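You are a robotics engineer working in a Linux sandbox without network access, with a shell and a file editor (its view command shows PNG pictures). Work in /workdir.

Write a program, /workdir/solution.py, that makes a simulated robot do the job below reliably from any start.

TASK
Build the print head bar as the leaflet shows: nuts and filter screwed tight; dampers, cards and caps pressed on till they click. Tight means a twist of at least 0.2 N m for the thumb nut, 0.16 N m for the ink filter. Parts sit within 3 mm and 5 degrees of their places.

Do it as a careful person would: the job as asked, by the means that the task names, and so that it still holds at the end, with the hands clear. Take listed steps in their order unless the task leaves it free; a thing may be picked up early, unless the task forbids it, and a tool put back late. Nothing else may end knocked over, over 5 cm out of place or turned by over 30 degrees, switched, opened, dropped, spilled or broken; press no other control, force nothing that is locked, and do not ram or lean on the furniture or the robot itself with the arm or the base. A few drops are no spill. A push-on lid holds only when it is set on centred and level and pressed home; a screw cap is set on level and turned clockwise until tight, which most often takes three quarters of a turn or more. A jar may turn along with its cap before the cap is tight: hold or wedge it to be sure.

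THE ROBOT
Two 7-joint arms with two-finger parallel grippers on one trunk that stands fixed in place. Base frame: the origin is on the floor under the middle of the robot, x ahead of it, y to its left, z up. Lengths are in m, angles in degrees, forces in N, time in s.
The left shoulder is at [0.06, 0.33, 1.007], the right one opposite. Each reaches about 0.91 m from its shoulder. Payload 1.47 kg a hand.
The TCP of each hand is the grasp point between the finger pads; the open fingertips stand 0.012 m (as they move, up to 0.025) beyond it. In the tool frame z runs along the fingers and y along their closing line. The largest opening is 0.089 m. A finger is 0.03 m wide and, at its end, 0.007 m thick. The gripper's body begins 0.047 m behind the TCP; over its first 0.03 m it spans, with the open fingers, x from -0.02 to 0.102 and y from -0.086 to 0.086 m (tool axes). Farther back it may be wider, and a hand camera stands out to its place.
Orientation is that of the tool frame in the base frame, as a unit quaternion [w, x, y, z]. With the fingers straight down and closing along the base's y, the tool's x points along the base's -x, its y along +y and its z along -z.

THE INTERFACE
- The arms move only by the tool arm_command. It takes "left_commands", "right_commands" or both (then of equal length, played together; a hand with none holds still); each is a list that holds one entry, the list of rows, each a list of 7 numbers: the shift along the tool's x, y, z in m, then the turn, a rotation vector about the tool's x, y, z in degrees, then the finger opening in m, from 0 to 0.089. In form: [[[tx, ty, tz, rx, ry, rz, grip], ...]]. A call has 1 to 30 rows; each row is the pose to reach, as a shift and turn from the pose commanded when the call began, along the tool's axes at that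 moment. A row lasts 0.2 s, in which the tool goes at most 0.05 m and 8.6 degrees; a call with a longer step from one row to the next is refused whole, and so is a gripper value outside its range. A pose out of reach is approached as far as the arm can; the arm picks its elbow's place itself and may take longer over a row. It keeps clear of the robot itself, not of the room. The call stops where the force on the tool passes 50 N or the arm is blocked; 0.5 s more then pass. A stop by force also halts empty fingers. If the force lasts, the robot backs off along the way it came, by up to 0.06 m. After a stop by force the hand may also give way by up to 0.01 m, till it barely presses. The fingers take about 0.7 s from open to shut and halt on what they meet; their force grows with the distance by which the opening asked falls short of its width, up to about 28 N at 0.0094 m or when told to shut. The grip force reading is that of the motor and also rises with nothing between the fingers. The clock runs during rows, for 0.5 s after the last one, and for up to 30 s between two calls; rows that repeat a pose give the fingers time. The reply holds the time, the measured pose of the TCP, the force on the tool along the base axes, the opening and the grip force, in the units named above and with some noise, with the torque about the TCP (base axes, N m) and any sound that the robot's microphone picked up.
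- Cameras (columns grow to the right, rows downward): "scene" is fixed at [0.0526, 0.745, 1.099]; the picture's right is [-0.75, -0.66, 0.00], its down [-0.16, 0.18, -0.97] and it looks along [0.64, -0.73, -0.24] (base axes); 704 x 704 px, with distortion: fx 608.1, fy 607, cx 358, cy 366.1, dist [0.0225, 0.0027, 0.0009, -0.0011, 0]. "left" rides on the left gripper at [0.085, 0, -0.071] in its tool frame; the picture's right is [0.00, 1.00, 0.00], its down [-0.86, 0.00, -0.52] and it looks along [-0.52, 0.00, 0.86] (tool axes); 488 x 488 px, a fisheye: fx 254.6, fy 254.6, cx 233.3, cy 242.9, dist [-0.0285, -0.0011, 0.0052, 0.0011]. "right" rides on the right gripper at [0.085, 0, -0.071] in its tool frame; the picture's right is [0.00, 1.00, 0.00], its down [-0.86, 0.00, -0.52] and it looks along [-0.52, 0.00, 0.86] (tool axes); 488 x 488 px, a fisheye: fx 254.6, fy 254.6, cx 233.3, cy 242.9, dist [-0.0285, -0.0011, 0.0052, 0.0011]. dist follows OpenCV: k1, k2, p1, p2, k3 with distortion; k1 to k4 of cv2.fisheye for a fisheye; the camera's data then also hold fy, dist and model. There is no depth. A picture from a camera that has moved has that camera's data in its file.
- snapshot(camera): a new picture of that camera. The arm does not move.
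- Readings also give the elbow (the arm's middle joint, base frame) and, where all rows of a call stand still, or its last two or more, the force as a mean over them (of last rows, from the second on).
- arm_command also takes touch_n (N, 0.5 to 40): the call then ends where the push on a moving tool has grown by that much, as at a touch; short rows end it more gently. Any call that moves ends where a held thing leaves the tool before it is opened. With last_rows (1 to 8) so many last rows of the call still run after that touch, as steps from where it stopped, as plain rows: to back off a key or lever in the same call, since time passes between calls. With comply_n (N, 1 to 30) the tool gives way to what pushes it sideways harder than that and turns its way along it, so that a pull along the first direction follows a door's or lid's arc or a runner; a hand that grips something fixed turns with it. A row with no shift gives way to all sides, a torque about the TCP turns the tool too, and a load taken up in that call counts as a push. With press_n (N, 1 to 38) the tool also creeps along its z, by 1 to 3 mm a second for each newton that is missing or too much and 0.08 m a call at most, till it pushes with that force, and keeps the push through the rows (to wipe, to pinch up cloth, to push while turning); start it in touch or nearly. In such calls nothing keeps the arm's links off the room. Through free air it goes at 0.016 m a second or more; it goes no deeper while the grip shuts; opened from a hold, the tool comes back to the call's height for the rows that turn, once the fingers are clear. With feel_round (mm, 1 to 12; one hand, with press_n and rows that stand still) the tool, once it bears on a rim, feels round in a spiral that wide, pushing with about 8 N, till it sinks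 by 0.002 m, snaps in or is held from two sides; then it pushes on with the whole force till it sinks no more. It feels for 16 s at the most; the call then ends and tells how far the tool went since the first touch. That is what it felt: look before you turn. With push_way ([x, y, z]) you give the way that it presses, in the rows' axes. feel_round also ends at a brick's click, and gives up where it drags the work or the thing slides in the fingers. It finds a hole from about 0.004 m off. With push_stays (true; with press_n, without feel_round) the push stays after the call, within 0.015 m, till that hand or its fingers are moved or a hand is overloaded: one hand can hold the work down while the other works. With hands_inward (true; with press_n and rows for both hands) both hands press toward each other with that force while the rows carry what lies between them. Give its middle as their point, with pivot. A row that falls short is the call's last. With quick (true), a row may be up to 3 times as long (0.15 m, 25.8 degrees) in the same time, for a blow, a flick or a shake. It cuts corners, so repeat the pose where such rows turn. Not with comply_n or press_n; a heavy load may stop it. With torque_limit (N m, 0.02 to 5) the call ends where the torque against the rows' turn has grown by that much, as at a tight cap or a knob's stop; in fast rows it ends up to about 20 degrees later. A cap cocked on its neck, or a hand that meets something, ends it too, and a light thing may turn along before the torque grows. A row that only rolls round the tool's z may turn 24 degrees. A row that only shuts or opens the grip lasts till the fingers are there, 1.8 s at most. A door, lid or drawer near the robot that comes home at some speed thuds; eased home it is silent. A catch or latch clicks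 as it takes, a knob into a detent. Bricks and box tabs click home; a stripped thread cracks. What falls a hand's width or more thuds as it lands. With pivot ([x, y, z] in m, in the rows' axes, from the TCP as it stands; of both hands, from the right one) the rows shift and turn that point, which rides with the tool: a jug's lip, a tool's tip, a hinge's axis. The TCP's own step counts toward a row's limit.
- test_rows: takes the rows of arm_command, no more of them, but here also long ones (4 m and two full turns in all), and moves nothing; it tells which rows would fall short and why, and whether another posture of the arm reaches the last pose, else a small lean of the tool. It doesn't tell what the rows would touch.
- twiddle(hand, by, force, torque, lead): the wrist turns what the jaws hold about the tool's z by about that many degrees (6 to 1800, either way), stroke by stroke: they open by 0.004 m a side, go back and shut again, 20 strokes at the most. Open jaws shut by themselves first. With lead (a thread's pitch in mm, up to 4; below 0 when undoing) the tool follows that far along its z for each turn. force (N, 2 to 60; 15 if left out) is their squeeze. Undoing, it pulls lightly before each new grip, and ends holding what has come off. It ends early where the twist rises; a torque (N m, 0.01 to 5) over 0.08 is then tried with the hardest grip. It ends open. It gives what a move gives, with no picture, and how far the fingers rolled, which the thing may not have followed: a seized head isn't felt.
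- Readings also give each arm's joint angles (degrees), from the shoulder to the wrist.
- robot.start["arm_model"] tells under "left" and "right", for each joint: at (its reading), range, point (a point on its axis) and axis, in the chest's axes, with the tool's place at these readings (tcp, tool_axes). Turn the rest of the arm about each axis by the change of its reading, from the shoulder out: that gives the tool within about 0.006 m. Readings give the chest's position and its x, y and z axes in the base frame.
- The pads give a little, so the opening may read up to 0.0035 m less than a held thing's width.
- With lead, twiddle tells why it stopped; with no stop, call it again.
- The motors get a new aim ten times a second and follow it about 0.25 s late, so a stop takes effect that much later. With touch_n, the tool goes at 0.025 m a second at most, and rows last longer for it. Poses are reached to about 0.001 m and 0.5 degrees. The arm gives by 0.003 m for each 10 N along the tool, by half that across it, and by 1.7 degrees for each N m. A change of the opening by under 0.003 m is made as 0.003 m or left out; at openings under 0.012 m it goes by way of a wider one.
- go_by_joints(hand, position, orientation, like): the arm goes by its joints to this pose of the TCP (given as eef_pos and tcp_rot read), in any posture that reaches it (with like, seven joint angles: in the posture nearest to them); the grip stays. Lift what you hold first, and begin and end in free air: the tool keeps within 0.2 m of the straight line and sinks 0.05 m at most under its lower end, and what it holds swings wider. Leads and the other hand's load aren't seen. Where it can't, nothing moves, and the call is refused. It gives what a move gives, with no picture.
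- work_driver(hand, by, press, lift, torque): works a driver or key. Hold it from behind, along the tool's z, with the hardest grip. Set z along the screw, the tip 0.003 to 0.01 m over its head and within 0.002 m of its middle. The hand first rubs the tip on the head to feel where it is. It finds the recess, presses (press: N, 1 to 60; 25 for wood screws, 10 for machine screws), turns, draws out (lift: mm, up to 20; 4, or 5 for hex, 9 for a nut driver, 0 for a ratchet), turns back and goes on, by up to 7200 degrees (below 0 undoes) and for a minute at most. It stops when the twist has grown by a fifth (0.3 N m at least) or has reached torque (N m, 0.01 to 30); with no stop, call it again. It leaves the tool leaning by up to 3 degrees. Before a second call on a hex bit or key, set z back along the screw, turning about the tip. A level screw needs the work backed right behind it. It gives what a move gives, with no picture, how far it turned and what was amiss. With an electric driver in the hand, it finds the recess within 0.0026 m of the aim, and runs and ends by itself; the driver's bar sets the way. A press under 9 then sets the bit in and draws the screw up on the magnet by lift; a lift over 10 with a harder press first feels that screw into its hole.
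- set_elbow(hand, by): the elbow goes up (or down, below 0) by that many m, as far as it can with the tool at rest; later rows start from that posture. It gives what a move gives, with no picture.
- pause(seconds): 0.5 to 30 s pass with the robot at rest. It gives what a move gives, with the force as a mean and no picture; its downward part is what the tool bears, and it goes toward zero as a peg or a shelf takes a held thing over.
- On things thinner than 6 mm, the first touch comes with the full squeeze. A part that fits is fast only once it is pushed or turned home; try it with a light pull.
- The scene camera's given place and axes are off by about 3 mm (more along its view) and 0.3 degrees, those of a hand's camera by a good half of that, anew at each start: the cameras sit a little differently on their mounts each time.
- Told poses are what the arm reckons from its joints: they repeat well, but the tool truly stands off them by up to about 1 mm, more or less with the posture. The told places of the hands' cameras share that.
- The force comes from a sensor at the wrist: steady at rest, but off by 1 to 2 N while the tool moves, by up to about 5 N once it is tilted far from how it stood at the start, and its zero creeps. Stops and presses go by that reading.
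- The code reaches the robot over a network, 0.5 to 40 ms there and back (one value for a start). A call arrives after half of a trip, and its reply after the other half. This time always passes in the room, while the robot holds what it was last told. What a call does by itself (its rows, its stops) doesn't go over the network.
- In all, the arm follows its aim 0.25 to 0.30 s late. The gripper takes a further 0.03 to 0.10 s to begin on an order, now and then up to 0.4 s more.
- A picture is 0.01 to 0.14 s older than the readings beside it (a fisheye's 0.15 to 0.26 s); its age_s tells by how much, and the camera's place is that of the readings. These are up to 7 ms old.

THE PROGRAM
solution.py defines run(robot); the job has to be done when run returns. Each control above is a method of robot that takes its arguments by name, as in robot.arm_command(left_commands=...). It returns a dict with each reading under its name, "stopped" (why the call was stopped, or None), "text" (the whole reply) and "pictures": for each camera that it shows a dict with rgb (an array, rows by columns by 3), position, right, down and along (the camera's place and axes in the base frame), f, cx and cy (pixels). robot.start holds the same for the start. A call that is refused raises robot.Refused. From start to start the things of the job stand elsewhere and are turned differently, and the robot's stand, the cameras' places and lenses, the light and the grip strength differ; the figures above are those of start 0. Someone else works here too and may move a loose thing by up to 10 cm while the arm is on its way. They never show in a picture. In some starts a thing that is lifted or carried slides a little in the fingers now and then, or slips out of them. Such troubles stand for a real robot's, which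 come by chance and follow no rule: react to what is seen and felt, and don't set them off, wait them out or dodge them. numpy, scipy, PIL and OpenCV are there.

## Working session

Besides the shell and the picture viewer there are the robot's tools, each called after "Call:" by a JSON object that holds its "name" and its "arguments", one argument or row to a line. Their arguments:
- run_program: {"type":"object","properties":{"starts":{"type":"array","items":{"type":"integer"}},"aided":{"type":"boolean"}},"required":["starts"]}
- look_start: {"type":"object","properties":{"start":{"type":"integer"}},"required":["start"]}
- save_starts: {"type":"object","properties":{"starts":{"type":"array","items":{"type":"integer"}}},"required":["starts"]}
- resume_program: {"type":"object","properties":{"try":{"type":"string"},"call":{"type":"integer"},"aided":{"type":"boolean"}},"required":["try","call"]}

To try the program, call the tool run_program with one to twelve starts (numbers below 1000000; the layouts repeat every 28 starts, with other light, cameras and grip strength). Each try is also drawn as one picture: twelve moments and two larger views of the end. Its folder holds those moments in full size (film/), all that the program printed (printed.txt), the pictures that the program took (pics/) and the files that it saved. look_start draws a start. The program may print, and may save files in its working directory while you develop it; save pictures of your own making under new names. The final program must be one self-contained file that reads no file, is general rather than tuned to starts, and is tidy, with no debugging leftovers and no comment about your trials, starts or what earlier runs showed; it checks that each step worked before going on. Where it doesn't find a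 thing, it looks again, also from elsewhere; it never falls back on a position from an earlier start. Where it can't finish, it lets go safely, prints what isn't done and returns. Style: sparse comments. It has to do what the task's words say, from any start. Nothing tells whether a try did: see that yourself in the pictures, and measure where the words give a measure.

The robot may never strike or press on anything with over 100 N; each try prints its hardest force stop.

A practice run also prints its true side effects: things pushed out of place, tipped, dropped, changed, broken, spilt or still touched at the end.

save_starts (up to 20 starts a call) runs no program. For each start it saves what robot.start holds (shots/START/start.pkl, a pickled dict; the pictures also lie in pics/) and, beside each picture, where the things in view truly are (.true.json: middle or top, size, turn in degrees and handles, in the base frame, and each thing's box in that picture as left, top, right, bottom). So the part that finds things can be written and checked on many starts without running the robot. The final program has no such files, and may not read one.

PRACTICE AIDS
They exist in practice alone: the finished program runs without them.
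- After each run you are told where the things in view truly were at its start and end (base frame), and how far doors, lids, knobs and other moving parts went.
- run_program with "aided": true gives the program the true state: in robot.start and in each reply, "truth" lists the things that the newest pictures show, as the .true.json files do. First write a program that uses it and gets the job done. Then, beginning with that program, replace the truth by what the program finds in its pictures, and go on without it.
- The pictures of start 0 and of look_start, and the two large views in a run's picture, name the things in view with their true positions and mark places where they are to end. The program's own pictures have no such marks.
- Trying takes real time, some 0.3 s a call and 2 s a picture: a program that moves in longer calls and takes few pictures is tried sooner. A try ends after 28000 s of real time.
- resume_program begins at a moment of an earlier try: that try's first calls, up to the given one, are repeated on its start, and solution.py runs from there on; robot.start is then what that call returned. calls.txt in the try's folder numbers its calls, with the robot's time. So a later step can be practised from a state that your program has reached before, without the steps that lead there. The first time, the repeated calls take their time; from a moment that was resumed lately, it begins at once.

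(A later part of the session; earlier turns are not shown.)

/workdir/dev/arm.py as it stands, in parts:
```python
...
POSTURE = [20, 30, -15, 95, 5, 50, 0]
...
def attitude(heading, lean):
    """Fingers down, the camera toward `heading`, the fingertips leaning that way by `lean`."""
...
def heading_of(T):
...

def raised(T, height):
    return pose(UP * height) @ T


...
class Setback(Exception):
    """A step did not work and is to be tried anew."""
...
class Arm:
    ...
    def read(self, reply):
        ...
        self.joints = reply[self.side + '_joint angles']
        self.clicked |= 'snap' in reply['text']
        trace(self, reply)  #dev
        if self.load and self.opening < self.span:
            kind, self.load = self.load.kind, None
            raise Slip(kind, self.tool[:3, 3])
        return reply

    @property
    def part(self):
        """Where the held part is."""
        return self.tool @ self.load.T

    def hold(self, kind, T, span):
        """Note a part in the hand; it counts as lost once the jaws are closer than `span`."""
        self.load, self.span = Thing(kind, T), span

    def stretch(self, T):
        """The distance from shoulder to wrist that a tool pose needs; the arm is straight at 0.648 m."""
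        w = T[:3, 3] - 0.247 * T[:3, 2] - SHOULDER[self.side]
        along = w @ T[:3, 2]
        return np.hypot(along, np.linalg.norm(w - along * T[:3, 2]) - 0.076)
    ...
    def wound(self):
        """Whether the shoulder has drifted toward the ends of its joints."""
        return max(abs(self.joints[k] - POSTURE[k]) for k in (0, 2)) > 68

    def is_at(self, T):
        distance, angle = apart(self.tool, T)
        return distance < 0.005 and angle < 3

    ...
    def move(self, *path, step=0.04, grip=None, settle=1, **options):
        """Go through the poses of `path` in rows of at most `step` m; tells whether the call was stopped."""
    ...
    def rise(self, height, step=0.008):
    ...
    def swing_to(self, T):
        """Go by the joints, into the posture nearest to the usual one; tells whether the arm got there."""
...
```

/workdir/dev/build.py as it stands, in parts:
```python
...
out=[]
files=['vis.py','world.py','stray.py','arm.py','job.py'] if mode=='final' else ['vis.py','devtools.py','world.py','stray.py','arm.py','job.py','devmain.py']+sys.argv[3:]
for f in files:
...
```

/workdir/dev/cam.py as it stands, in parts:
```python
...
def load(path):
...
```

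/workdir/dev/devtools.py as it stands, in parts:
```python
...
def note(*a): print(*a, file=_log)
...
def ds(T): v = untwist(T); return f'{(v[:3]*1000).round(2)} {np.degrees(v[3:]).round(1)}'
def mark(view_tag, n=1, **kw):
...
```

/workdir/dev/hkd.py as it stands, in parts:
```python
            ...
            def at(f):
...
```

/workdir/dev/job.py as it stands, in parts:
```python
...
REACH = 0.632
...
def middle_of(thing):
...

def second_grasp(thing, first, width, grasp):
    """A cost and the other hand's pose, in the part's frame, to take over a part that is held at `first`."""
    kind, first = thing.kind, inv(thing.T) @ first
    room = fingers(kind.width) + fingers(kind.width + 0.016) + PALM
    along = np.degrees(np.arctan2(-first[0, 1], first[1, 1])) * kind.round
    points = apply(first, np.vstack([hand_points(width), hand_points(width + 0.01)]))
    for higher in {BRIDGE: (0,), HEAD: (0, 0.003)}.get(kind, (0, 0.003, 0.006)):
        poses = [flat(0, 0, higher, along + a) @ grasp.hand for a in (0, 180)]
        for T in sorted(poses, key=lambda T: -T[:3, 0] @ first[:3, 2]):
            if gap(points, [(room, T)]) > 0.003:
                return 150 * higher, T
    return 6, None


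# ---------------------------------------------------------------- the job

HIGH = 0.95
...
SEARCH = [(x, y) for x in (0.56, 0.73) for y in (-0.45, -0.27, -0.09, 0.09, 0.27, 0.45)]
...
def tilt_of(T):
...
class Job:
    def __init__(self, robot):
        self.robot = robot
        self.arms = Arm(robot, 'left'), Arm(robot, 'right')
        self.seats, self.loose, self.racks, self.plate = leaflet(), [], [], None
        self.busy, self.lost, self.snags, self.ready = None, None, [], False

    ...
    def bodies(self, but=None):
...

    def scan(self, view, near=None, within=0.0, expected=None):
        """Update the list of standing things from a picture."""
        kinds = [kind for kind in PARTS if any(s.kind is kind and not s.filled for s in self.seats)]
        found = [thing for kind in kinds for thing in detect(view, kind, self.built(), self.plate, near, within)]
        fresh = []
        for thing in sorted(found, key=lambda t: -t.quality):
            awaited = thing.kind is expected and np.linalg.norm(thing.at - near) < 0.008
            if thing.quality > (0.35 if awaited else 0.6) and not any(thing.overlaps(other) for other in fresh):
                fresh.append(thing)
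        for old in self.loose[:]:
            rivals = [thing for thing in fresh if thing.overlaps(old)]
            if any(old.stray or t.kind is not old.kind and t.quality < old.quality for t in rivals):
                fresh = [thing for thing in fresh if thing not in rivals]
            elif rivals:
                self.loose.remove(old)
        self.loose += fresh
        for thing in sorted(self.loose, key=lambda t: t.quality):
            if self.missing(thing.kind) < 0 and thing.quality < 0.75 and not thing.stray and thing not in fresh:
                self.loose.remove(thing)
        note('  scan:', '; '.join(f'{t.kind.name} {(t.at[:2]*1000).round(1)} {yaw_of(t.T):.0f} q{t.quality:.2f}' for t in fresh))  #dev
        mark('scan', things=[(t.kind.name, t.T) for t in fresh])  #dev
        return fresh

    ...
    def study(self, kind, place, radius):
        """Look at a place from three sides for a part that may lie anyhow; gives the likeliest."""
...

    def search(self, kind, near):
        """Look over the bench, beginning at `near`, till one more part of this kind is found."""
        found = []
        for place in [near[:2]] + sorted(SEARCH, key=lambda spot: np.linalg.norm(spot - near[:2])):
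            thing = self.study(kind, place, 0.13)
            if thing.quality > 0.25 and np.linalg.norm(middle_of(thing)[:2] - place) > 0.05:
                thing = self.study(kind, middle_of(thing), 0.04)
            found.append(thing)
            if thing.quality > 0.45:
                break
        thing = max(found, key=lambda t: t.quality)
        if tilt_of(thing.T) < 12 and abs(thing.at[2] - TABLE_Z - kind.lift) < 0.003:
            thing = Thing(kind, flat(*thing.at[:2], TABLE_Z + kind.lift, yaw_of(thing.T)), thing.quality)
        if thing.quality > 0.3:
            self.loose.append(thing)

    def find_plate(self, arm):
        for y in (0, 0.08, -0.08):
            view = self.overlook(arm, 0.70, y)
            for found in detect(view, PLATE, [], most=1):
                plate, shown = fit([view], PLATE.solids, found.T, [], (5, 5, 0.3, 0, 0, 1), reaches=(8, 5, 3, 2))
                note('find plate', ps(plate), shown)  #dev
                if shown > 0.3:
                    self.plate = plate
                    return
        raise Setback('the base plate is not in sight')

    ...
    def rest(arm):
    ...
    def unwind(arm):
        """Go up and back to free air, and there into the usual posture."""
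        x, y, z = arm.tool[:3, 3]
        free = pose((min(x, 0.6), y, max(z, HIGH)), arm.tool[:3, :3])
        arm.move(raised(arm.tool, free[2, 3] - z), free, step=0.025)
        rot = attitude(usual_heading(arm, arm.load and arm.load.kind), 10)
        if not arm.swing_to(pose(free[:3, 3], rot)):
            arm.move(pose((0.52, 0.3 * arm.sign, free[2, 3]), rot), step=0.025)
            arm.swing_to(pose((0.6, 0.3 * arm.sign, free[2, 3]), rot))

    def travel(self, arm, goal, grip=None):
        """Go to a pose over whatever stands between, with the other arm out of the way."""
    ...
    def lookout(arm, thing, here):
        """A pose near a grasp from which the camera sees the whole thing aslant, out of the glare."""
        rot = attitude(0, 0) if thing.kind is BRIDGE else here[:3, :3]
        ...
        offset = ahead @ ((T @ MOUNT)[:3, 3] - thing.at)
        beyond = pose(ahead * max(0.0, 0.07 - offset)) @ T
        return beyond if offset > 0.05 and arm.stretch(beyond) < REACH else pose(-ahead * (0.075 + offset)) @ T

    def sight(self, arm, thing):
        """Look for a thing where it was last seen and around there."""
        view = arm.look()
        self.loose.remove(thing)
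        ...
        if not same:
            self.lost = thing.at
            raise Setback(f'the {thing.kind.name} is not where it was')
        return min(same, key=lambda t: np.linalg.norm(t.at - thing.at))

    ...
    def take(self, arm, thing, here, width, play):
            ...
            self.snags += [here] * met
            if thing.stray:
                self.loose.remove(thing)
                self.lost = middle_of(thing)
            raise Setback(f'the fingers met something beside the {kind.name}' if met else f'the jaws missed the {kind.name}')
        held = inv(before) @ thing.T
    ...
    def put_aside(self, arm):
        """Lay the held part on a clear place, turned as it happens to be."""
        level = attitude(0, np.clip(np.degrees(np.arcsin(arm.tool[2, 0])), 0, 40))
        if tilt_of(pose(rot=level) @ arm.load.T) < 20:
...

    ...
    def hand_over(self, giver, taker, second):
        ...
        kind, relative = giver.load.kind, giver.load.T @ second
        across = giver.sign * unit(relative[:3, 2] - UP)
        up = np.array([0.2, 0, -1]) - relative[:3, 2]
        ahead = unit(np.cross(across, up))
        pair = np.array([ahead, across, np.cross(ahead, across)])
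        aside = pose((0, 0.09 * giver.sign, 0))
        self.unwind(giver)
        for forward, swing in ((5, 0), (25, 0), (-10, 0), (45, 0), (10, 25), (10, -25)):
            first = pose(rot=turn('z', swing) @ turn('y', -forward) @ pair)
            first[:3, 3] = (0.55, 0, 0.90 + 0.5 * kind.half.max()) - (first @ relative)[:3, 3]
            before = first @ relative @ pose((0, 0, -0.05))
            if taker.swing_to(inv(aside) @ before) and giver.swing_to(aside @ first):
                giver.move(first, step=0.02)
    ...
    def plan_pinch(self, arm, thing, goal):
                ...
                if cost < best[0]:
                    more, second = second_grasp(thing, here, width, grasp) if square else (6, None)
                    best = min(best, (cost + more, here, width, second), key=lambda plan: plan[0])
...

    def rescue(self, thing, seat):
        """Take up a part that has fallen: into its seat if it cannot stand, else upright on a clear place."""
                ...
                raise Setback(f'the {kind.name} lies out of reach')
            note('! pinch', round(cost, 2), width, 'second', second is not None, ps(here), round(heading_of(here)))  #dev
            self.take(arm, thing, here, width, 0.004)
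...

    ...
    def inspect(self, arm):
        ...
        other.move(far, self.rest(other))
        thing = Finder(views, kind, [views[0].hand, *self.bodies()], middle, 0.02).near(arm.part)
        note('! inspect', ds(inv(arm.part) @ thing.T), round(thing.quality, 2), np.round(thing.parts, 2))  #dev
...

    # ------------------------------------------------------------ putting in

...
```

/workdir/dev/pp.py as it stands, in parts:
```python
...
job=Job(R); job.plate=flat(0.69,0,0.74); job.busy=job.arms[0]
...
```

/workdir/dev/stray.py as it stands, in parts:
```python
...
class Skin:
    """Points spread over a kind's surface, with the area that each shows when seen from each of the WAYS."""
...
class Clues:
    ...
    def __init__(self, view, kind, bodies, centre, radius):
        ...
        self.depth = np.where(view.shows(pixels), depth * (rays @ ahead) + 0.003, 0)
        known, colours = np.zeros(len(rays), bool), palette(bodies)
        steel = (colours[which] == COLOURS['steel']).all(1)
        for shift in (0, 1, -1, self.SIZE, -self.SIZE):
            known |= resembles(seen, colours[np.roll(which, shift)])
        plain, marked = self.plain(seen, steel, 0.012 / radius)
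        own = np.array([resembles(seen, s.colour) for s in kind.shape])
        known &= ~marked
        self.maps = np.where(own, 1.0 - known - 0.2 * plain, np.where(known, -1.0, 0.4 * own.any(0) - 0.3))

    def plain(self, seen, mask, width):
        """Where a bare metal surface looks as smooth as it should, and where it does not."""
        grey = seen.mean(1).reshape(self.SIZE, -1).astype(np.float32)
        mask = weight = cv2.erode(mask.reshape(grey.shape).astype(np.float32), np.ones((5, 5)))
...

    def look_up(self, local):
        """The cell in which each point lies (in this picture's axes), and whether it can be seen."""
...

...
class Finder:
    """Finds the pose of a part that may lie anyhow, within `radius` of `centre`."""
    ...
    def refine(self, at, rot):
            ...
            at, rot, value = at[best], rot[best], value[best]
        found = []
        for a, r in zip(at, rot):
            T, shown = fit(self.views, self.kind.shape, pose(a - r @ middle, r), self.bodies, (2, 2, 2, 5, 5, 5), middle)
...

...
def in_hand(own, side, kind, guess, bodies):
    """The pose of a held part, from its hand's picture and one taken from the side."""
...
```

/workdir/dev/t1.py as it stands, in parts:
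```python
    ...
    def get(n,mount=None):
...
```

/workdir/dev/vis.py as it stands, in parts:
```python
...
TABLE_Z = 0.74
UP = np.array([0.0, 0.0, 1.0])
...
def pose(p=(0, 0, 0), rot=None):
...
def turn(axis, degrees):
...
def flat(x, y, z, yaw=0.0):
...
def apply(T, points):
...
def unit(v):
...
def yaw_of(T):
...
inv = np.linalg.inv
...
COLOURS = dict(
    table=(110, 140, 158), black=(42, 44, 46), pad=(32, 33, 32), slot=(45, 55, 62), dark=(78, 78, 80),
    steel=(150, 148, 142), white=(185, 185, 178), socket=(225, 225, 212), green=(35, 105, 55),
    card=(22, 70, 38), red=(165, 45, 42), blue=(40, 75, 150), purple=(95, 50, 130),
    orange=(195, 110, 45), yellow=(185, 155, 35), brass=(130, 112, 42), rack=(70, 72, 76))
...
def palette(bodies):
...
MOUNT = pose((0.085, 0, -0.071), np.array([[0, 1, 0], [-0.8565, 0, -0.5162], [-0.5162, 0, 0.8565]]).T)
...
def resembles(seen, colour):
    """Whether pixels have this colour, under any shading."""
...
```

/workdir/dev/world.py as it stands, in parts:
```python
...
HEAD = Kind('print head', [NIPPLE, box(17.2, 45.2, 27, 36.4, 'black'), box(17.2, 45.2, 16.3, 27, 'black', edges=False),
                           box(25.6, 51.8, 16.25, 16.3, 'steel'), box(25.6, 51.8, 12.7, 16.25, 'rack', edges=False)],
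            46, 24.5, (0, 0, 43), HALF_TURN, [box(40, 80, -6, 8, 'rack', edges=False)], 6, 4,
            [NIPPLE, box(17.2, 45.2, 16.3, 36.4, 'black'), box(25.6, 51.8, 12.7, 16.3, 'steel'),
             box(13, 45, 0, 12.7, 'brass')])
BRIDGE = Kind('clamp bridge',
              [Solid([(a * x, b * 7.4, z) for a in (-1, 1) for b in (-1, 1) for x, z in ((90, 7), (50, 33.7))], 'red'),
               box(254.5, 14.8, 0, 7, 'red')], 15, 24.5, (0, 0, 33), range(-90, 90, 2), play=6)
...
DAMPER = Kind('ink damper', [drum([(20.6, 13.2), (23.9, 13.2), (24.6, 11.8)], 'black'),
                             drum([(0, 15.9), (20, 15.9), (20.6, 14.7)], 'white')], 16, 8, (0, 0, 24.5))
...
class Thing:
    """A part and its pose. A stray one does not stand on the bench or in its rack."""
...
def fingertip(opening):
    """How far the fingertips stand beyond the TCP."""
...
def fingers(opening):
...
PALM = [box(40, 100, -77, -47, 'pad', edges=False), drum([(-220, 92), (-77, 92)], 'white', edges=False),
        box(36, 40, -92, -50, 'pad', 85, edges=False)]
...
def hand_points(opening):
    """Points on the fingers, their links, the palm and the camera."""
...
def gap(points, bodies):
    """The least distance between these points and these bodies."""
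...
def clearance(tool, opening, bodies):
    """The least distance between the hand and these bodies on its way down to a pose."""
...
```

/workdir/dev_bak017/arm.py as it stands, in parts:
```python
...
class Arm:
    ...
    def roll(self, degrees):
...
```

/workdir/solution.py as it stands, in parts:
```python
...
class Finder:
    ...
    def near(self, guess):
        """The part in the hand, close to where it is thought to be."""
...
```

View /workdir/v/m.png

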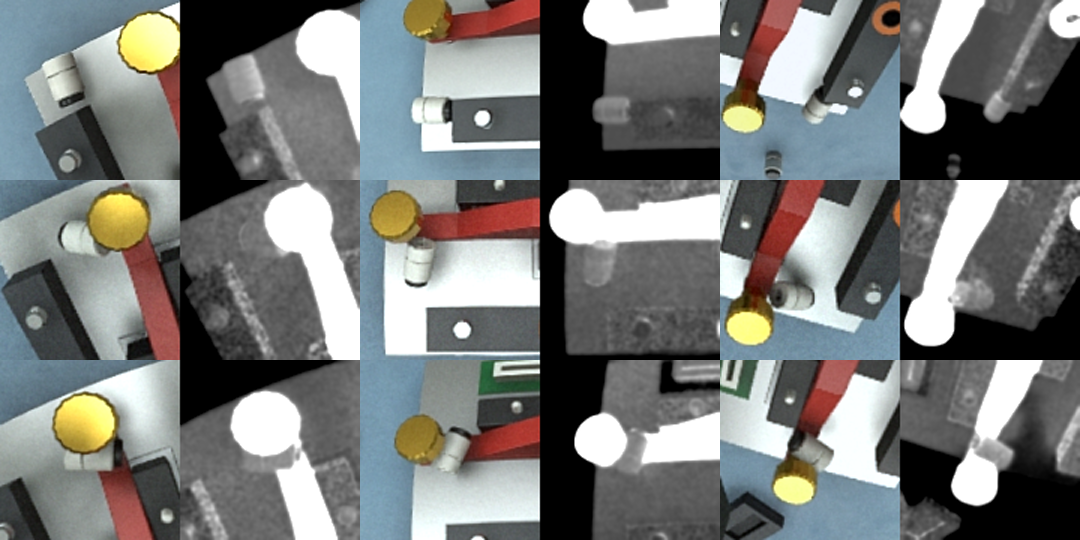

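```bash
cd /workdir/dev; python3 - <<'EOF'
s=open('stray.py').read()
old=s[s.index("        known, colours = np.zeros(len(rays), bool)"):s.index("    def look_up")]
new='''        known, colours = np.zeros(len(rays), bool), palette(bodies)
        for shift in (0, 1, -1, self.SIZE, -self.SIZE):
            known |= resembles(seen, colours[np.roll(which, shift)])
        own = np.array([resembles(seen, s.colour) for s in kind.shape])
        self.maps = np.where(own, 1.0 - known, np.where(known, -1.0, 0.4 * own.any(0) - 0.3))
        steel = (colours[which] == COLOURS['steel']).all(1) & (self.depth > 0)
        if kind is DAMPER and steel.any():  # its white is a shade warmer than the deck
            warmth = cv2.blur(((seen[:, 0] - seen[:, 2]) / (seen.mean(1) + 20)).reshape(self.SIZE, -1), (3, 3)).ravel()
            warmer = np.clip((warmth - np.median(warmth[steel]) - 0.015) / 0.02, -0.4, 1)
            self.maps[-1] = np.where(own[-1] & steel, warmer, self.maps[-1])

'''
s=s.replace(old,new)
open('stray.py','w').write(s)
EOF
python3 lo.py 027_start202:{52,55,58,61,64} 027_start206:{63,66,69,72,75,81} 025_start21:{96,131} 025_start25:{79,149} 025_start23:57 | sed 's/np.float[0-9]*//g'
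```

```text
start202:52 ink damper 1s [641. 133. 774.] [-0.1 -1.   0. ] q 0.84 [1.   0.71] [(0.84)]
start202:55 ink damper 1s [641. 133. 775.] [-0.1 -1.  -0. ] q 0.85 [0.9 0.9] [(0.85)]
start202:58 ink damper 3s [632.  29. 767.] [ 0.5 -0.4  0.7] q 0.11 [0.28 0.16] [(0.0), (0.04), (0.0), (0.11)]
start202:61 ink damper 3s [632. -59. 761.] [ 0.4 -0.1  0.9] q 0.0 [0.   0.08] [(0.0), (0.0), (0.0), (0.0)]
start202:64 ink damper 3s [665. 113. 778.] [ 0.2 -0.8 -0.5] q 0.05 [0.06 0.73] [(0.0), (0.0), (0.05), (0.0)]
start206:63 ink damper 3s [674. 105. 786.] [-0.6  0.5 -0.6] q 0.73 [1.   0.54] [(0.73), (0.31), (0.01), (0.08)]
start206:66 ink damper 5s [677. 108. 782.] [-0.8  0.3 -0.5] q 0.74 [0.99 0.56] [(0.74), (0.2), (0.34), (0.33)]
start206:69 ink damper 5s [661. 111. 781.] [ 0.8 -0.3 -0.5] q 0.29 [0.42 0.47] [(0.29), (0.0), (0.0), (0.0)]
start206:72 ink damper 4s [657. 102. 793.] [ 0.7  0.4 -0.5] q 0.37 [0.7  0.28] [(0.0), (0.06), (0.0), (0.37)]
start206:75 ink damper 3s [674. 109. 787.] [-0.5  0.1 -0.8] q 0.56 [1.   0.32] [(0.56), (0.0), (0.0), (0.0)]
start206:81 ink damper 4s [679. -15. 757.] [ 0.4 -0.8  0.5] q 0.0 [0.   0.18] [(0.0), (0.0), (0.0), (0.0)]
start21:96 ink damper 4s [655.  91. 803.] [-0.1 -0.8 -0.6] q 0.16 [0.5 0.1] [(0.0), (0.0), (0.16), (0.0)]
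start21:131 ink damper 2s [645.  91. 777.] [ 1.  -0.  -0.1] q 0.83 [0.98 0.72] [(0.83)]
start25:79 ink damper 4s [673. 105. 787.] [ 1.  -0.3 -0. ] q 0.77 [0.83 0.86] [(0.77), (0.61), (0.0), (0.0)]
start25:149 ink damper 3s [660. 108. 783.] [ 1.  -0.1  0.1] q 0.63 [0.74 0.72] [(0.63), (0.21), (0.31), (0.31)]
start23:57 ink damper 2s [690.  79. 790.] [0.  0.9 0.4] q 0.83 [0.87 0.9 ] [(0.83)]
```

```bash
cd /workdir/dev; python3 - <<'EOF'
s=open('stray.py').read()
old=s[s.index("        steel = (colours[which]"):s.index("    def look_up")]
new='''        steel = (colours[which] == COLOURS['steel']).all(1) & (self.depth > 0)
        dull = steel & (seen.min(1) < 215)
        if kind is DAMPER and dull.any():  # its white is a shade warmer than the deck
            warmth = cv2.blur(((seen[:, 0] - seen[:, 2]) / (seen.mean(1) + 20)).reshape(self.SIZE, -1), (3, 3)).ravel()
            warmer = np.interp(warmth - np.median(warmth[dull]), (0.008, 0.035, 0.09, 0.13), (-0.4, 1, 1, -0.4))
            self.maps[-1] = np.where(own[-1] & steel, warmer, self.maps[-1])

'''
s=s.replace(old,new)
open('stray.py','w').write(s)
EOF
python3 lo.py 027_start202:{52,55,61,64} 027_start206:{63,66,69,72,75,81} 025_start21:{96,131} 025_start25:{79,149} 025_start23:57 | sed 's/np.float[0-9]*//g'
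```

```text
start202:52 ink damper 4s [640. 133. 774.] [-0.1 -1.   0.1] q 0.79 [1.   0.63] [(0.79), (0.29), (0.0), (0.0)]
start202:55 ink damper 1s [641. 133. 775.] [-0.1 -1.  -0. ] q 0.85 [0.92 0.85] [(0.85)]
start202:61 ink damper 3s [626. -69. 766.] [ 0.7 -0.1  0.7] q 0.0 [0.   0.08] [(0.0), (0.0), (0.0), (0.0)]
start202:64 ink damper 4s [670.  95. 776.] [-0.2  0.9 -0.3] q 0.05 [0.06 0.72] [(0.0), (0.0), (0.05), (0.0)]
start206:63 ink damper 3s [658. 109. 775.] [1.  0.1 0.3] q 0.34 [0.62 0.3 ] [(0.34), (0.09), (0.07), (0.0)]
start206:66 ink damper 4s [678. 109. 781.] [-0.9  0.2 -0.4] q 0.51 [0.97 0.27] [(0.28), (0.51), (0.34), (0.33)]
start206:69 ink damper 4s [676. 105. 782.] [-0.8  0.4 -0.5] q 0.45 [0.8  0.31] [(0.45), (0.0), (0.0), (0.0)]
start206:72 ink damper 3s [668. 104. 782.] [ 0.6  0.5 -0.7] q 0.22 [0.6  0.14] [(0.0), (0.12), (0.0), (0.22)]
start206:75 ink damper 3s [676. 107. 787.] [-0.7  0.3 -0.7] q 0.48 [0.96 0.25] [(0.48), (0.0), (0.0), (0.0)]
start206:81 ink damper 3s [623. -75. 768.] [0.9 0.1 0.5] q 0.0 [0.   0.12] [(0.0), (0.0), (0.0), (0.0)]
start21:96 ink damper 3s [655.  88. 803.] [-0.  -0.8 -0.6] q 0.16 [0.5 0.1] [(0.13), (0.16), (0.0), (0.0)]
start21:131 ink damper 2s [645.  91. 776.] [ 1. -0. -0.] q 0.82 [1.   0.67] [(0.82)]
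start25:79 ink damper 4s [672. 105. 791.] [ 0.9 -0.2 -0.3] q 0.65 [0.77 0.72] [(0.63), (0.65), (0.0), (0.0)]
start25:149 ink damper 4s [666. 109. 782.] [ 1.  -0.1 -0.1] q 0.47 [0.58 0.67] [(0.47), (0.23), (0.27), (0.16)]
start23:57 ink damper 2s [690.  79. 791.] [0.  0.9 0.4] q 0.84 [0.88 0.92] [(0.84)]
```

```bash
cd /workdir/dev; python3 - <<'EOF'
s=open('stray.py').read()
s=s.replace("        dull = steel & (seen.min(1) < 215)\n","").replace("dull.any()","steel.any()").replace("warmth[dull]), (0.008, 0.035, 0.09, 0.13)","warmth[steel]), (0.008, 0.035, 0.11, 0.16)")
open('stray.py','w').write(s)

s=open('job.py').read()
def rep(a,b,n=1):
    global s
    assert s.count(a)==n,(a,s.count(a))
    s=s.replace(a,b)
# inspect
a=s.index("        thing = Finder(views, kind, [views[0].hand"); b=s.index("    # ------------------------------------------------------------ putting in")
s=s[:a]+'''        thing = in_hand(*views, kind, arm.part, self.bodies())
        note('! inspect', ds(inv(arm.part) @ thing.T), round(thing.quality, 2))  #dev
        mark('study', 2, things=[(kind.name, thing.T)], bodies=[views[0].hand, *self.bodies()], guess=arm.part)  #dev
        if thing.quality > 0.4:
            arm.load.T = inv(arm.tool) @ thing.T

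'''+s[b:]
# lookout
rep('''        beyond = pose(ahead * max(0.0, 0.07 - offset)) @ T
        return beyond if offset > 0.05 and arm.stretch(beyond) < REACH else pose(-ahead * (0.075 + offset)) @ T
''','''        beyond = pose(ahead * max(0.0, 0.07 - offset)) @ T
        if offset > 0.05 and arm.stretch(beyond) < REACH + 0.006:
            return beyond
        T[:3, :3] = attitude(heading_of(T), max(25, lean_of(T)))
        return pose(-ahead * (0.075 + ahead @ ((T @ MOUNT)[:3, 3] - thing.at))) @ T
''')
rep("np.clip(np.degrees(np.arcsin(arm.tool[2, 0])), 0, 40)","np.clip(lean_of(arm.tool), 0, 40)")
# doubts
rep("self.busy, self.lost, self.snags, self.ready = None, None, [], False","self.busy, self.lost, self.ready = None, None, False\n        self.snags, self.misses = [], []")
rep('''            self.lost = thing.at
            raise Setback(f'the {thing.kind.name} is not where it was')''','''            self.lost = thing.at
            self.misses.append(thing.at)
            raise Setback(f'the {thing.kind.name} is not where it was')''')
rep('''            if thing.stray:
                self.loose.remove(thing)
                self.lost = middle_of(thing)
''','''            if thing.stray or self.missed(thing):
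                self.loose.remove(thing)
                self.lost = middle_of(thing)
            self.misses.append(thing.at)
''')
rep('''    def scan(self, view''','''    def missed(self, thing):
        """Whether a try to take a part from this place has failed before."""
        return any(np.linalg.norm((thing.at - place)[:2]) < 0.008 for place in self.misses)

    def scan(self, view''')
a=s.index("    def search("); b=s.index("    def find_plate")
s=s[:a]+'''    def search(self, kind, near):
        """Look over the bench, beginning at `near`, till one more part of this kind is found."""
        found = []
        for place in [near[:2]] + sorted(SEARCH, key=lambda spot: np.linalg.norm(spot - near[:2])):
            thing = self.study(kind, place, 0.13)
            if thing.quality > 0.25 and np.linalg.norm(middle_of(thing)[:2] - place) > 0.05:
                thing = self.study(kind, middle_of(thing), 0.04)
            middle = middle_of(thing)
            if gap(middle[None], [(t.kind.shape, t.T) for t in self.loose]) > 0.003:
                found.append((thing.quality - 0.15 * (np.linalg.norm((middle - near)[:2]) > 0.14), thing))
                if found[-1][0] > (0.45 if len(found) < 4 else 0.28):
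                    break
            if len(found) == 4 and max(merit for merit, _ in found) > 0.28:
                break
        merit, thing = max(found, key=lambda option: option[0], default=(0, None))
        if merit > 0.28:
            if tilt_of(thing.T) < 12 and abs(thing.at[2] - TABLE_Z - kind.lift) < 0.003 and not self.missed(thing):
                thing = Thing(kind, flat(*thing.at[:2], TABLE_Z + kind.lift, yaw_of(thing.T)), thing.quality)
            self.loose.append(thing)

'''+s[b:]
s=s.replace('''                if found[-1][0] > (0.45 if len(found) < 4 else 0.28):
                    break
            if len(found) == 4 and max(merit for merit, _ in found) > 0.28:
                break
        merit, thing = max(found, key=lambda option: option[0], default=(0, None))
        if merit > 0.28:''','''            merit, thing = max(found, key=lambda option: option[0])
            if merit > (0.45 if len(found) < 5 else 0.28):
                break
        if merit > 0.28:''').replace("        found = []\n        for place in [near","        found = [(0.0, None)]\n        for place in [near")
# hand-over frames
a=s.index("def second_grasp"); b=s.index("# ---------------------------------------------------------------- the job")
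s=s[:a]+'''def meeting(giver, relative):
    """How the giver is turned for a hand-over in which the taker has this pose in the giver's frame."""
    across = giver.sign * unit(relative[:3, 2] - UP)
    ahead = unit(np.cross(across, np.array([0.2, 0, -1]) - relative[:3, 2]))
    return np.array([ahead, across, np.cross(ahead, across)])


def second_grasp(giver, thing, first, width, grasp):
    """A cost and the other hand's pose, in the part's frame, to take over a part that is held at `first`."""
    kind, first, best = thing.kind, inv(thing.T) @ first, (6, None)
    room = fingers(kind.width) + fingers(kind.width + 0.016) + PALM
    points = apply(first, np.vstack([hand_points(width), hand_points(width + 0.01)]))
    for higher in {BRIDGE: (0,), HEAD: (0, 0.003)}.get(kind, (0, 0.003, 0.006)):
        for by in (0, 180):
            T = flat(0, 0, higher, yaw_of(first) * kind.round + by) @ grasp.hand
            relative = inv(first) @ T
            cameras = meeting(giver, relative) @ np.array([(1, 0, 0), relative[:3, 0]]).T
            cost = 150 * higher + 4 * np.maximum(0, -0.3 - cameras[0]).sum() + 0.3 * (1 - relative[2, 0])
            if cost < best[0] and gap(points, [(room, T)]) > 0.003:
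                best = cost, T
    return best


'''+s[b:]
rep("second_grasp(thing, here, width, grasp) if square","second_grasp(arm, thing, here, width, grasp) if square")
rep('''        across = giver.sign * unit(relative[:3, 2] - UP)
        up = np.array([0.2, 0, -1]) - relative[:3, 2]
        ahead = unit(np.cross(across, up))
        pair = np.array([ahead, across, np.cross(ahead, across)])
        aside =''','''        aside =''')
rep("@ turn('y', -forward) @ pair)","@ turn('y', -forward) @ meeting(giver, relative))")
rep("if taker.swing_to(inv(aside) @ before) and giver.swing_to(aside @ first):","if taker.swing_to(inv(aside) @ before) and not taker.flipped and giver.swing_to(aside @ first):")
# drag
rep('''            note('! pinch', round(cost, 2)''','''            if cost >= 10 and not self.missed(thing) and self.drag(arm, thing):
                return
            note('! pinch', round(cost, 2)''')
rep('''    def rescue(self''','''    def drag(self, arm, thing):
        """Draw a part that lies on the bench away from its neighbours, under the shut fingertips, if that helps."""
        points, others, middle = apply(thing.T, Skin(thing.kind).dense[:2000]), self.bodies(but=thing), middle_of(thing)
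        shifts = [turn('z', a)[0] * 0.035 for a in range(0, 360, 30)]
        shift = max(shifts, key=lambda s: sum(gap(points + k * s, others) for k in (0.2, 0.6, 1))
                    - ((middle + s)[0] < 0.52))
        top = points[np.linalg.norm((points - middle)[:, :2], axis=1) < 0.008, 2].max()
        poses = [pose((*middle[:2], top + fingertip(0)), attitude(heading, 0)) for heading in (0, 45, -45, 90, -90)]
        here = max(poses, key=lambda T: min(0.004, clearance(T, 0, others)))
        if (points[:, 2].min() > TABLE_Z + 0.003 or gap(points + shift, others) < gap(points, others) + 0.01
                or clearance(here, 0, others) < 0.001 or arm.stretch(here) > REACH):
            return False
        note('! drag', (shift * 1000).round())  #dev
        self.travel(arm, raised(here, 0.01), 0)
        arm.move(raised(here, -0.005), step=0.0012, touch_n=4)
        arm.move(pose(shift) @ arm.tool, step=0.003, press_n=6)
        arm.rise(0.02)
        self.loose.remove(thing)
        self.misses.append(thing.at)
        self.lost = middle + shift
        return True

    def rescue(self''')
rep('''            arm.move(pose((0.52, 0.3 * arm.sign, free[2, 3]), rot), step=0.025)
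            arm.swing_to(pose((0.6, 0.3 * arm.sign, free[2, 3]), rot))''','''            arm.move(pose((0.5, 0.3 * arm.sign, 1.08), rot), step=0.025)
            arm.swing_to(pose((0.6, 0.3 * arm.sign, HIGH), rot))''')
open('job.py','w').write(s)

s=open('arm.py').read()
rep('''def raised(T''','''def lean_of(T):
    return float(np.degrees(np.arcsin(np.clip(T[2, 0], -1, 1))))


def raised(T''')
rep('''    def is_at(''','''    @property
    def flipped(self):
        """Whether the wrist is turned over, which shortens the reach."""
        return self.joints[5] < 0 and abs(self.joints[4]) > 80

    def is_at(''')
rep('''"""Whether the shoulder has drifted toward the ends of its joints."""
        return max(abs(self.joints[k] - POSTURE[k]) for k in (0, 2)) > 68''','''"""Whether the arm has drifted toward the ends of its joints."""
        return max(abs(self.joints[k] - POSTURE[k]) for k in (0, 2)) > 68 or self.flipped''')
open('arm.py','w').write(s)
EOF
python3 lo.py 027_start202:52 027_start206:{63,66,69,75} 025_start25:79 | sed 's/np.float[0-9]*//g'; python3 pp.py 0 4 5 11 | cut -c1-170
cat > hk2.py <<'EOF'
def flip_test(job, st):
    arm = job.arms[0]; job.travel(job.arms[1], job.rest(job.arms[1]))
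    def go(T, like):
        x, y, z, w = Rotation.from_matrix(T[:3, :3]).as_quat()
        try: arm.read(job.robot.go_by_joints(hand=arm.side, position=T[:3, 3].tolist(), orientation=[w, x, y, z], like=like)); return True
        except job.robot.Refused as r: note('! no', r); return False
    for like in ([22, 33, -10, 86, -119, -55, -26], [-132.8, 9.9, 138.3, 130.6, -10.5, 47.5, 12.1]):
        for T in (pose((0.55, 0.05, 0.97), turn('x', -45) @ attitude(180, 0)), pose((0.55, 0.1, 0.97), attitude(-90, 10)), pose((0.55, 0.3, 1.1), attitude(0, 10))):
            if go(T, like):
                note('! set', np.round(arm.joints), arm.wound)
                if arm.wound:
                    job.unwind(arm); note('! after', np.round(arm.joints), arm.wound)
    raise _Stop
EOF
python3 build.py dev "dict(hook='flip_test')" hk2.py
```

```text
start202:52 ink damper 2s [641. 133. 774.] [-0.1 -1.   0. ] q 0.84 [1.   0.71] [(0.84)]
start206:63 ink damper 4s [677. 106. 783.] [-0.8  0.4 -0.5] q 0.7 [1.   0.49] [(0.7), (0.04), (0.04), (0.1)]
start206:66 ink damper 3s [678. 110. 783.] [-0.9  0.2 -0.5] q 0.64 [0.96 0.45] [(0.64), (0.2), (0.34), (0.33)]
start206:69 ink damper 4s [678. 107. 783.] [-0.8  0.3 -0.5] q 0.6 [0.93 0.41] [(0.6), (0.0), (0.0), (0.0)]
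start206:75 ink damper 3s [657. 110. 780.] [ 1.  -0.1 -0.3] q 0.31 [0.53 0.34] [(0.31), (0.0), (0.14), (0.0)]
start25:79 ink damper 4s [672. 105. 790.] [ 0.9 -0.3 -0.2] q 0.68 [0.79 0.74] [(0.68), (0.63), (0.0), (0.0)]
0 t head up=[ 1.   0.  -0.2]: | 0.3 w52 T l3 h10 | 0.7 w52 T l3 h100 | 0.6 w52 T l3 h10 | 0.6 w52 T l3 h-80 | 0.5 w52 T l3 h55 2s
0 t head up=[ 0.   1.  -0.2]: | 0.8 w26 T l6 h-80 | 0.4 w26 T l6 h10 | 0.8 w26 T l6 h-80 | 0.4 w26 T l6 h10 | 0.5 w26 T l6 h-35 5s
0 t head up=[0.  1.  0.3]: | 0.9 w26 T l0 h100 | 0.9 w26 T l30 h10 | 0.8 w26 T l0 h-80 | 0.4 w26 T l0 h10 | 1.1 w26 T l30 h-35 9s
0 t head up=[ 0.   0.3 -0.9]: | 0.7 w26 T l5 h-80 | 0.3 w26 T l5 h10 | 0.7 w26 T l10 h-80 | 0.4 w26 T l10 h10 | 0.5 w26 T l5 h-35 5s
0 t head up=[0. 0. 1.]: | D0.4 | D0.4 | D0.4 | D0.4 | D0.4 0s
0 t head up=[-0.  0. -1.]: | 0.4 w52 T l0 h10 | 0.3 w26 T l0 h10 | 0.4 w52 T l0 h10 | 0.3 w26 T l0 h10 | 0.4 w26 T l0 h-35 4s
4 bridge up=[0. 1. 0.]: | 0.7 w34 T l0 h10 | 1.1 w34 T l0 h100 | 3.4 w34 T l0 h10 | 1.0 w34 T l0 h-80 | 0.9 w34 T l0 h55 5s
4 bridge up=[-0.  0. -1.]: | 0.3 w15 T l0 h10 | 0.7 w15 T l0 h-80 | 0.4 w15 T l0 h10 | 0.7 w15 T l0 h-80 | 0.6 w15 T l0 h55 4s
5 mb nut up=[1.  0.1 0. ]: | 0.9 w13 T l7 h17 | 1.2 w13 T l7 h-73 | 0.9 w13 T l7 h17 | 1.2 w13 T l7 h-73 | 1.1 w13 T l7 h62 1s
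5 mb nut up=[0.9 0.1 0.3]: | 1.9 w13 T l8 h15 | 2.2 w13 T l8 h-75 | 1.9 w13 T l8 h15 | 2.2 w13 T l8 h-75 | 2.1 w13 T l8 h60 5s
5 mb nut up=[ 0.7  0.1 -0.7]: | 1.2 w13 T l16 h23 | 1.5 w13 T l5 h-67 | 1.3 w13 T l5 h23 | 1.4 w13 T l16 h-67 | 1.5 w13 T l16 h68 4s
5 mb nut up=[-0.  0. -1.]: | 0.3 w13 T l0 h10 | 0.3 w13 T l0 h-0 | 0.3 w13 T l0 h10 | 0.3 w13 T l0 h-0 | 0.3 w13 T l0 h-5 3s
11 r card up=[1. 0. 0.]: | 0.8 w36 T l0 h10 | 1.2 w36 T l0 h-80 | 0.8 w36 T l0 h10 | 1.1 w36 T l0 h-80 | 1.0 w36 T l0 h55 1s
11 r card up=[0. 1. 0.]: | 2.7 w12 T l45 h-80 | 2.4 w12 T l45 h10 | 3.5 w12 T l30 h100 | 6.1 w12 F l0 h10 | 2.5 w12 T l45 h-35 13s
11 r card up=[-0.  0. -1.]: | 0.2 w36 T l0 h10 | 0.2 w12 T l0 h10 | 0.2 w36 T l0 h10 | 0.2 w12 T l0 h10 | 0.3 w12 T l0 h-35 2s
```

Call:
{"name": "resume_program", "arguments": {
  "try": "027_start205",
  "call": 1
}}

```text
start 205: the program ran to its end; ended at 115 s after 52 calls; force stops 0; side effects: none; picture: runs/028_start205/film.png
truly, at the start (base frame, m): print head middle [0.715, 0.433, 0.768], turned -73.0 degrees; print head middle [0.733, 0.369, 0.768], turned -73.0 degrees; print head middle [0.752, 0.306, 0.768], turned -73.0 degrees; print head middle [0.771, 0.243, 0.768], turned -73.0 degrees; clamp bridge middle [0.549, 0.09, 0.757], turned -92.0 degrees; ink heater middle [0.568, -0.174, 0.768], turned -81.0 degrees; level sensor middle [0.576, -0.23, 0.766], turned -81.0 degrees; ink damper middle [0.559, 0.32, 0.752], turned -83.0 degrees; ink damper middle [0.633, 0.371, 0.752], turned -96.0 degrees; ink damper middle [0.628, 0.272, 0.752], turned -78.0 degrees; ink damper middle [0.583, 0.251, 0.752], turned -115.0 degrees; thumb nut middle [0.583, 0.371, 0.755], turned -121.0 degrees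; thumb nut middle [0.638, 0.176, 0.755], turned -70.0 degrees; driver card middle [0.765, -0.219, 0.77], turned -69.0 degrees; driver card middle [0.782, -0.263, 0.77], turned -69.0 degrees; driver card middle [0.799, -0.308, 0.77], turned -69.0 degrees
truly, at the end (base frame, m): print head middle [0.715, 0.433, 0.768], turned -73.0 degrees; print head middle [0.733, 0.369, 0.768], turned -73.0 degrees; print head middle [0.752, 0.306, 0.768], turned -73.0 degrees; print head middle [0.771, 0.243, 0.768], turned -73.0 degrees; clamp bridge middle [0.549, 0.09, 0.757], turned -92.0 degrees; ink heater middle [0.568, -0.174, 0.768], turned -81.0 degrees; level sensor middle [0.576, -0.23, 0.766], turned -81.0 degrees; ink damper middle [0.559, 0.32, 0.752], turned -83.0 degrees; ink damper middle [0.633, 0.371, 0.752], turned -96.0 degrees; ink damper middle [0.628, 0.272, 0.752], turned -78.0 degrees; ink damper middle [0.583, 0.251, 0.752], turned -115.0 degrees; thumb nut middle [0.583, 0.371, 0.755], turned -121.0 degrees; thumb nut middle [0.638, 0.176, 0.755], turned -70.0 degrees; driver card middle [0.765, -0.219, 0.77], turned -69.0 degrees; driver card middle [0.782, -0.263, 0.77], turned -69.0 degrees; driver card middle [0.799, -0.308, 0.77], turned -69.0 degrees
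unfilled [0, 1, 2, 3, 4, 5, 6, 7, 8, 9, 10, 11, 12, 13, 14, 15, 16, 17, 18, 19]
```

```bash
cd /workdir; grep '^!' runs/028_start205/log.txt | cut -c1-220 | head -40; wc -l dev/*.py | tail -40; ls runs | tail -15
```

```text
! set [  17.   40.  -12.   75. -123.  -71.  -15.] True
! after [ 48.  12. -18. 104.  -1.  55.  31.] False
! set [-25.  16.  52. 104.  -4.  61. -63.] False
! set [ -3.  -6.   7. 104.   0.  71.   3.] False
! set [-20.  88. 117.  76. 110. -78.  58.] True
! after [ 50.  12. -20. 104.  -1.  55.  31.] False
! set [-44.  35.  80. 104. -28.  66. -46.] True
! after [ 43.   8. -17. 110.  -3.  54.  28.] False
! set [-123.    9.  131.  104.   -8.   72.   10.] True
! after [ -5.  -6.   8. 104.   0.  72.   3.] False
    46 dev/e1.py
    21 dev/e2.py
    20 dev/e3.py
    26 dev/ev.py
     9 dev/evs.py
    10 dev/gp.py
     7 dev/hk1.py
    13 dev/hk2.py
    26 dev/hkd.py
    13 dev/hp.py
    13 dev/hv.py
    24 dev/id1.py
    55 dev/id2.py
    50 dev/id3.py
    65 dev/id4.py
    33 dev/id5.py
    18 dev/ih.py
    20 dev/ihz.py
   737 dev/job.py
     8 dev/jr.py
    58 dev/lib0.py
    23 dev/lo.py
    22 dev/meas.py
    11 dev/mont.py
    14 dev/o1.py
    15 dev/pl.py
    34 dev/pp.py
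    12 dev/pr.py
    15 dev/sh.py
    30 dev/sm.py
   160 dev/stray.py
    22 dev/t1.py
     9 dev/t2.py
    11 dev/t3.py
    19 dev/t4.py
    16 dev/t5.py
   343 dev/vis.py
    17 dev/vs.py
   237 dev/world.py
  2633 total
025_start22
025_start23
025_start24
025_start25
025_start26
026_start16
027_start200
027_start201
027_start202
027_start203
027_start204
027_start205
027_start206
027_start207
028_start205
```

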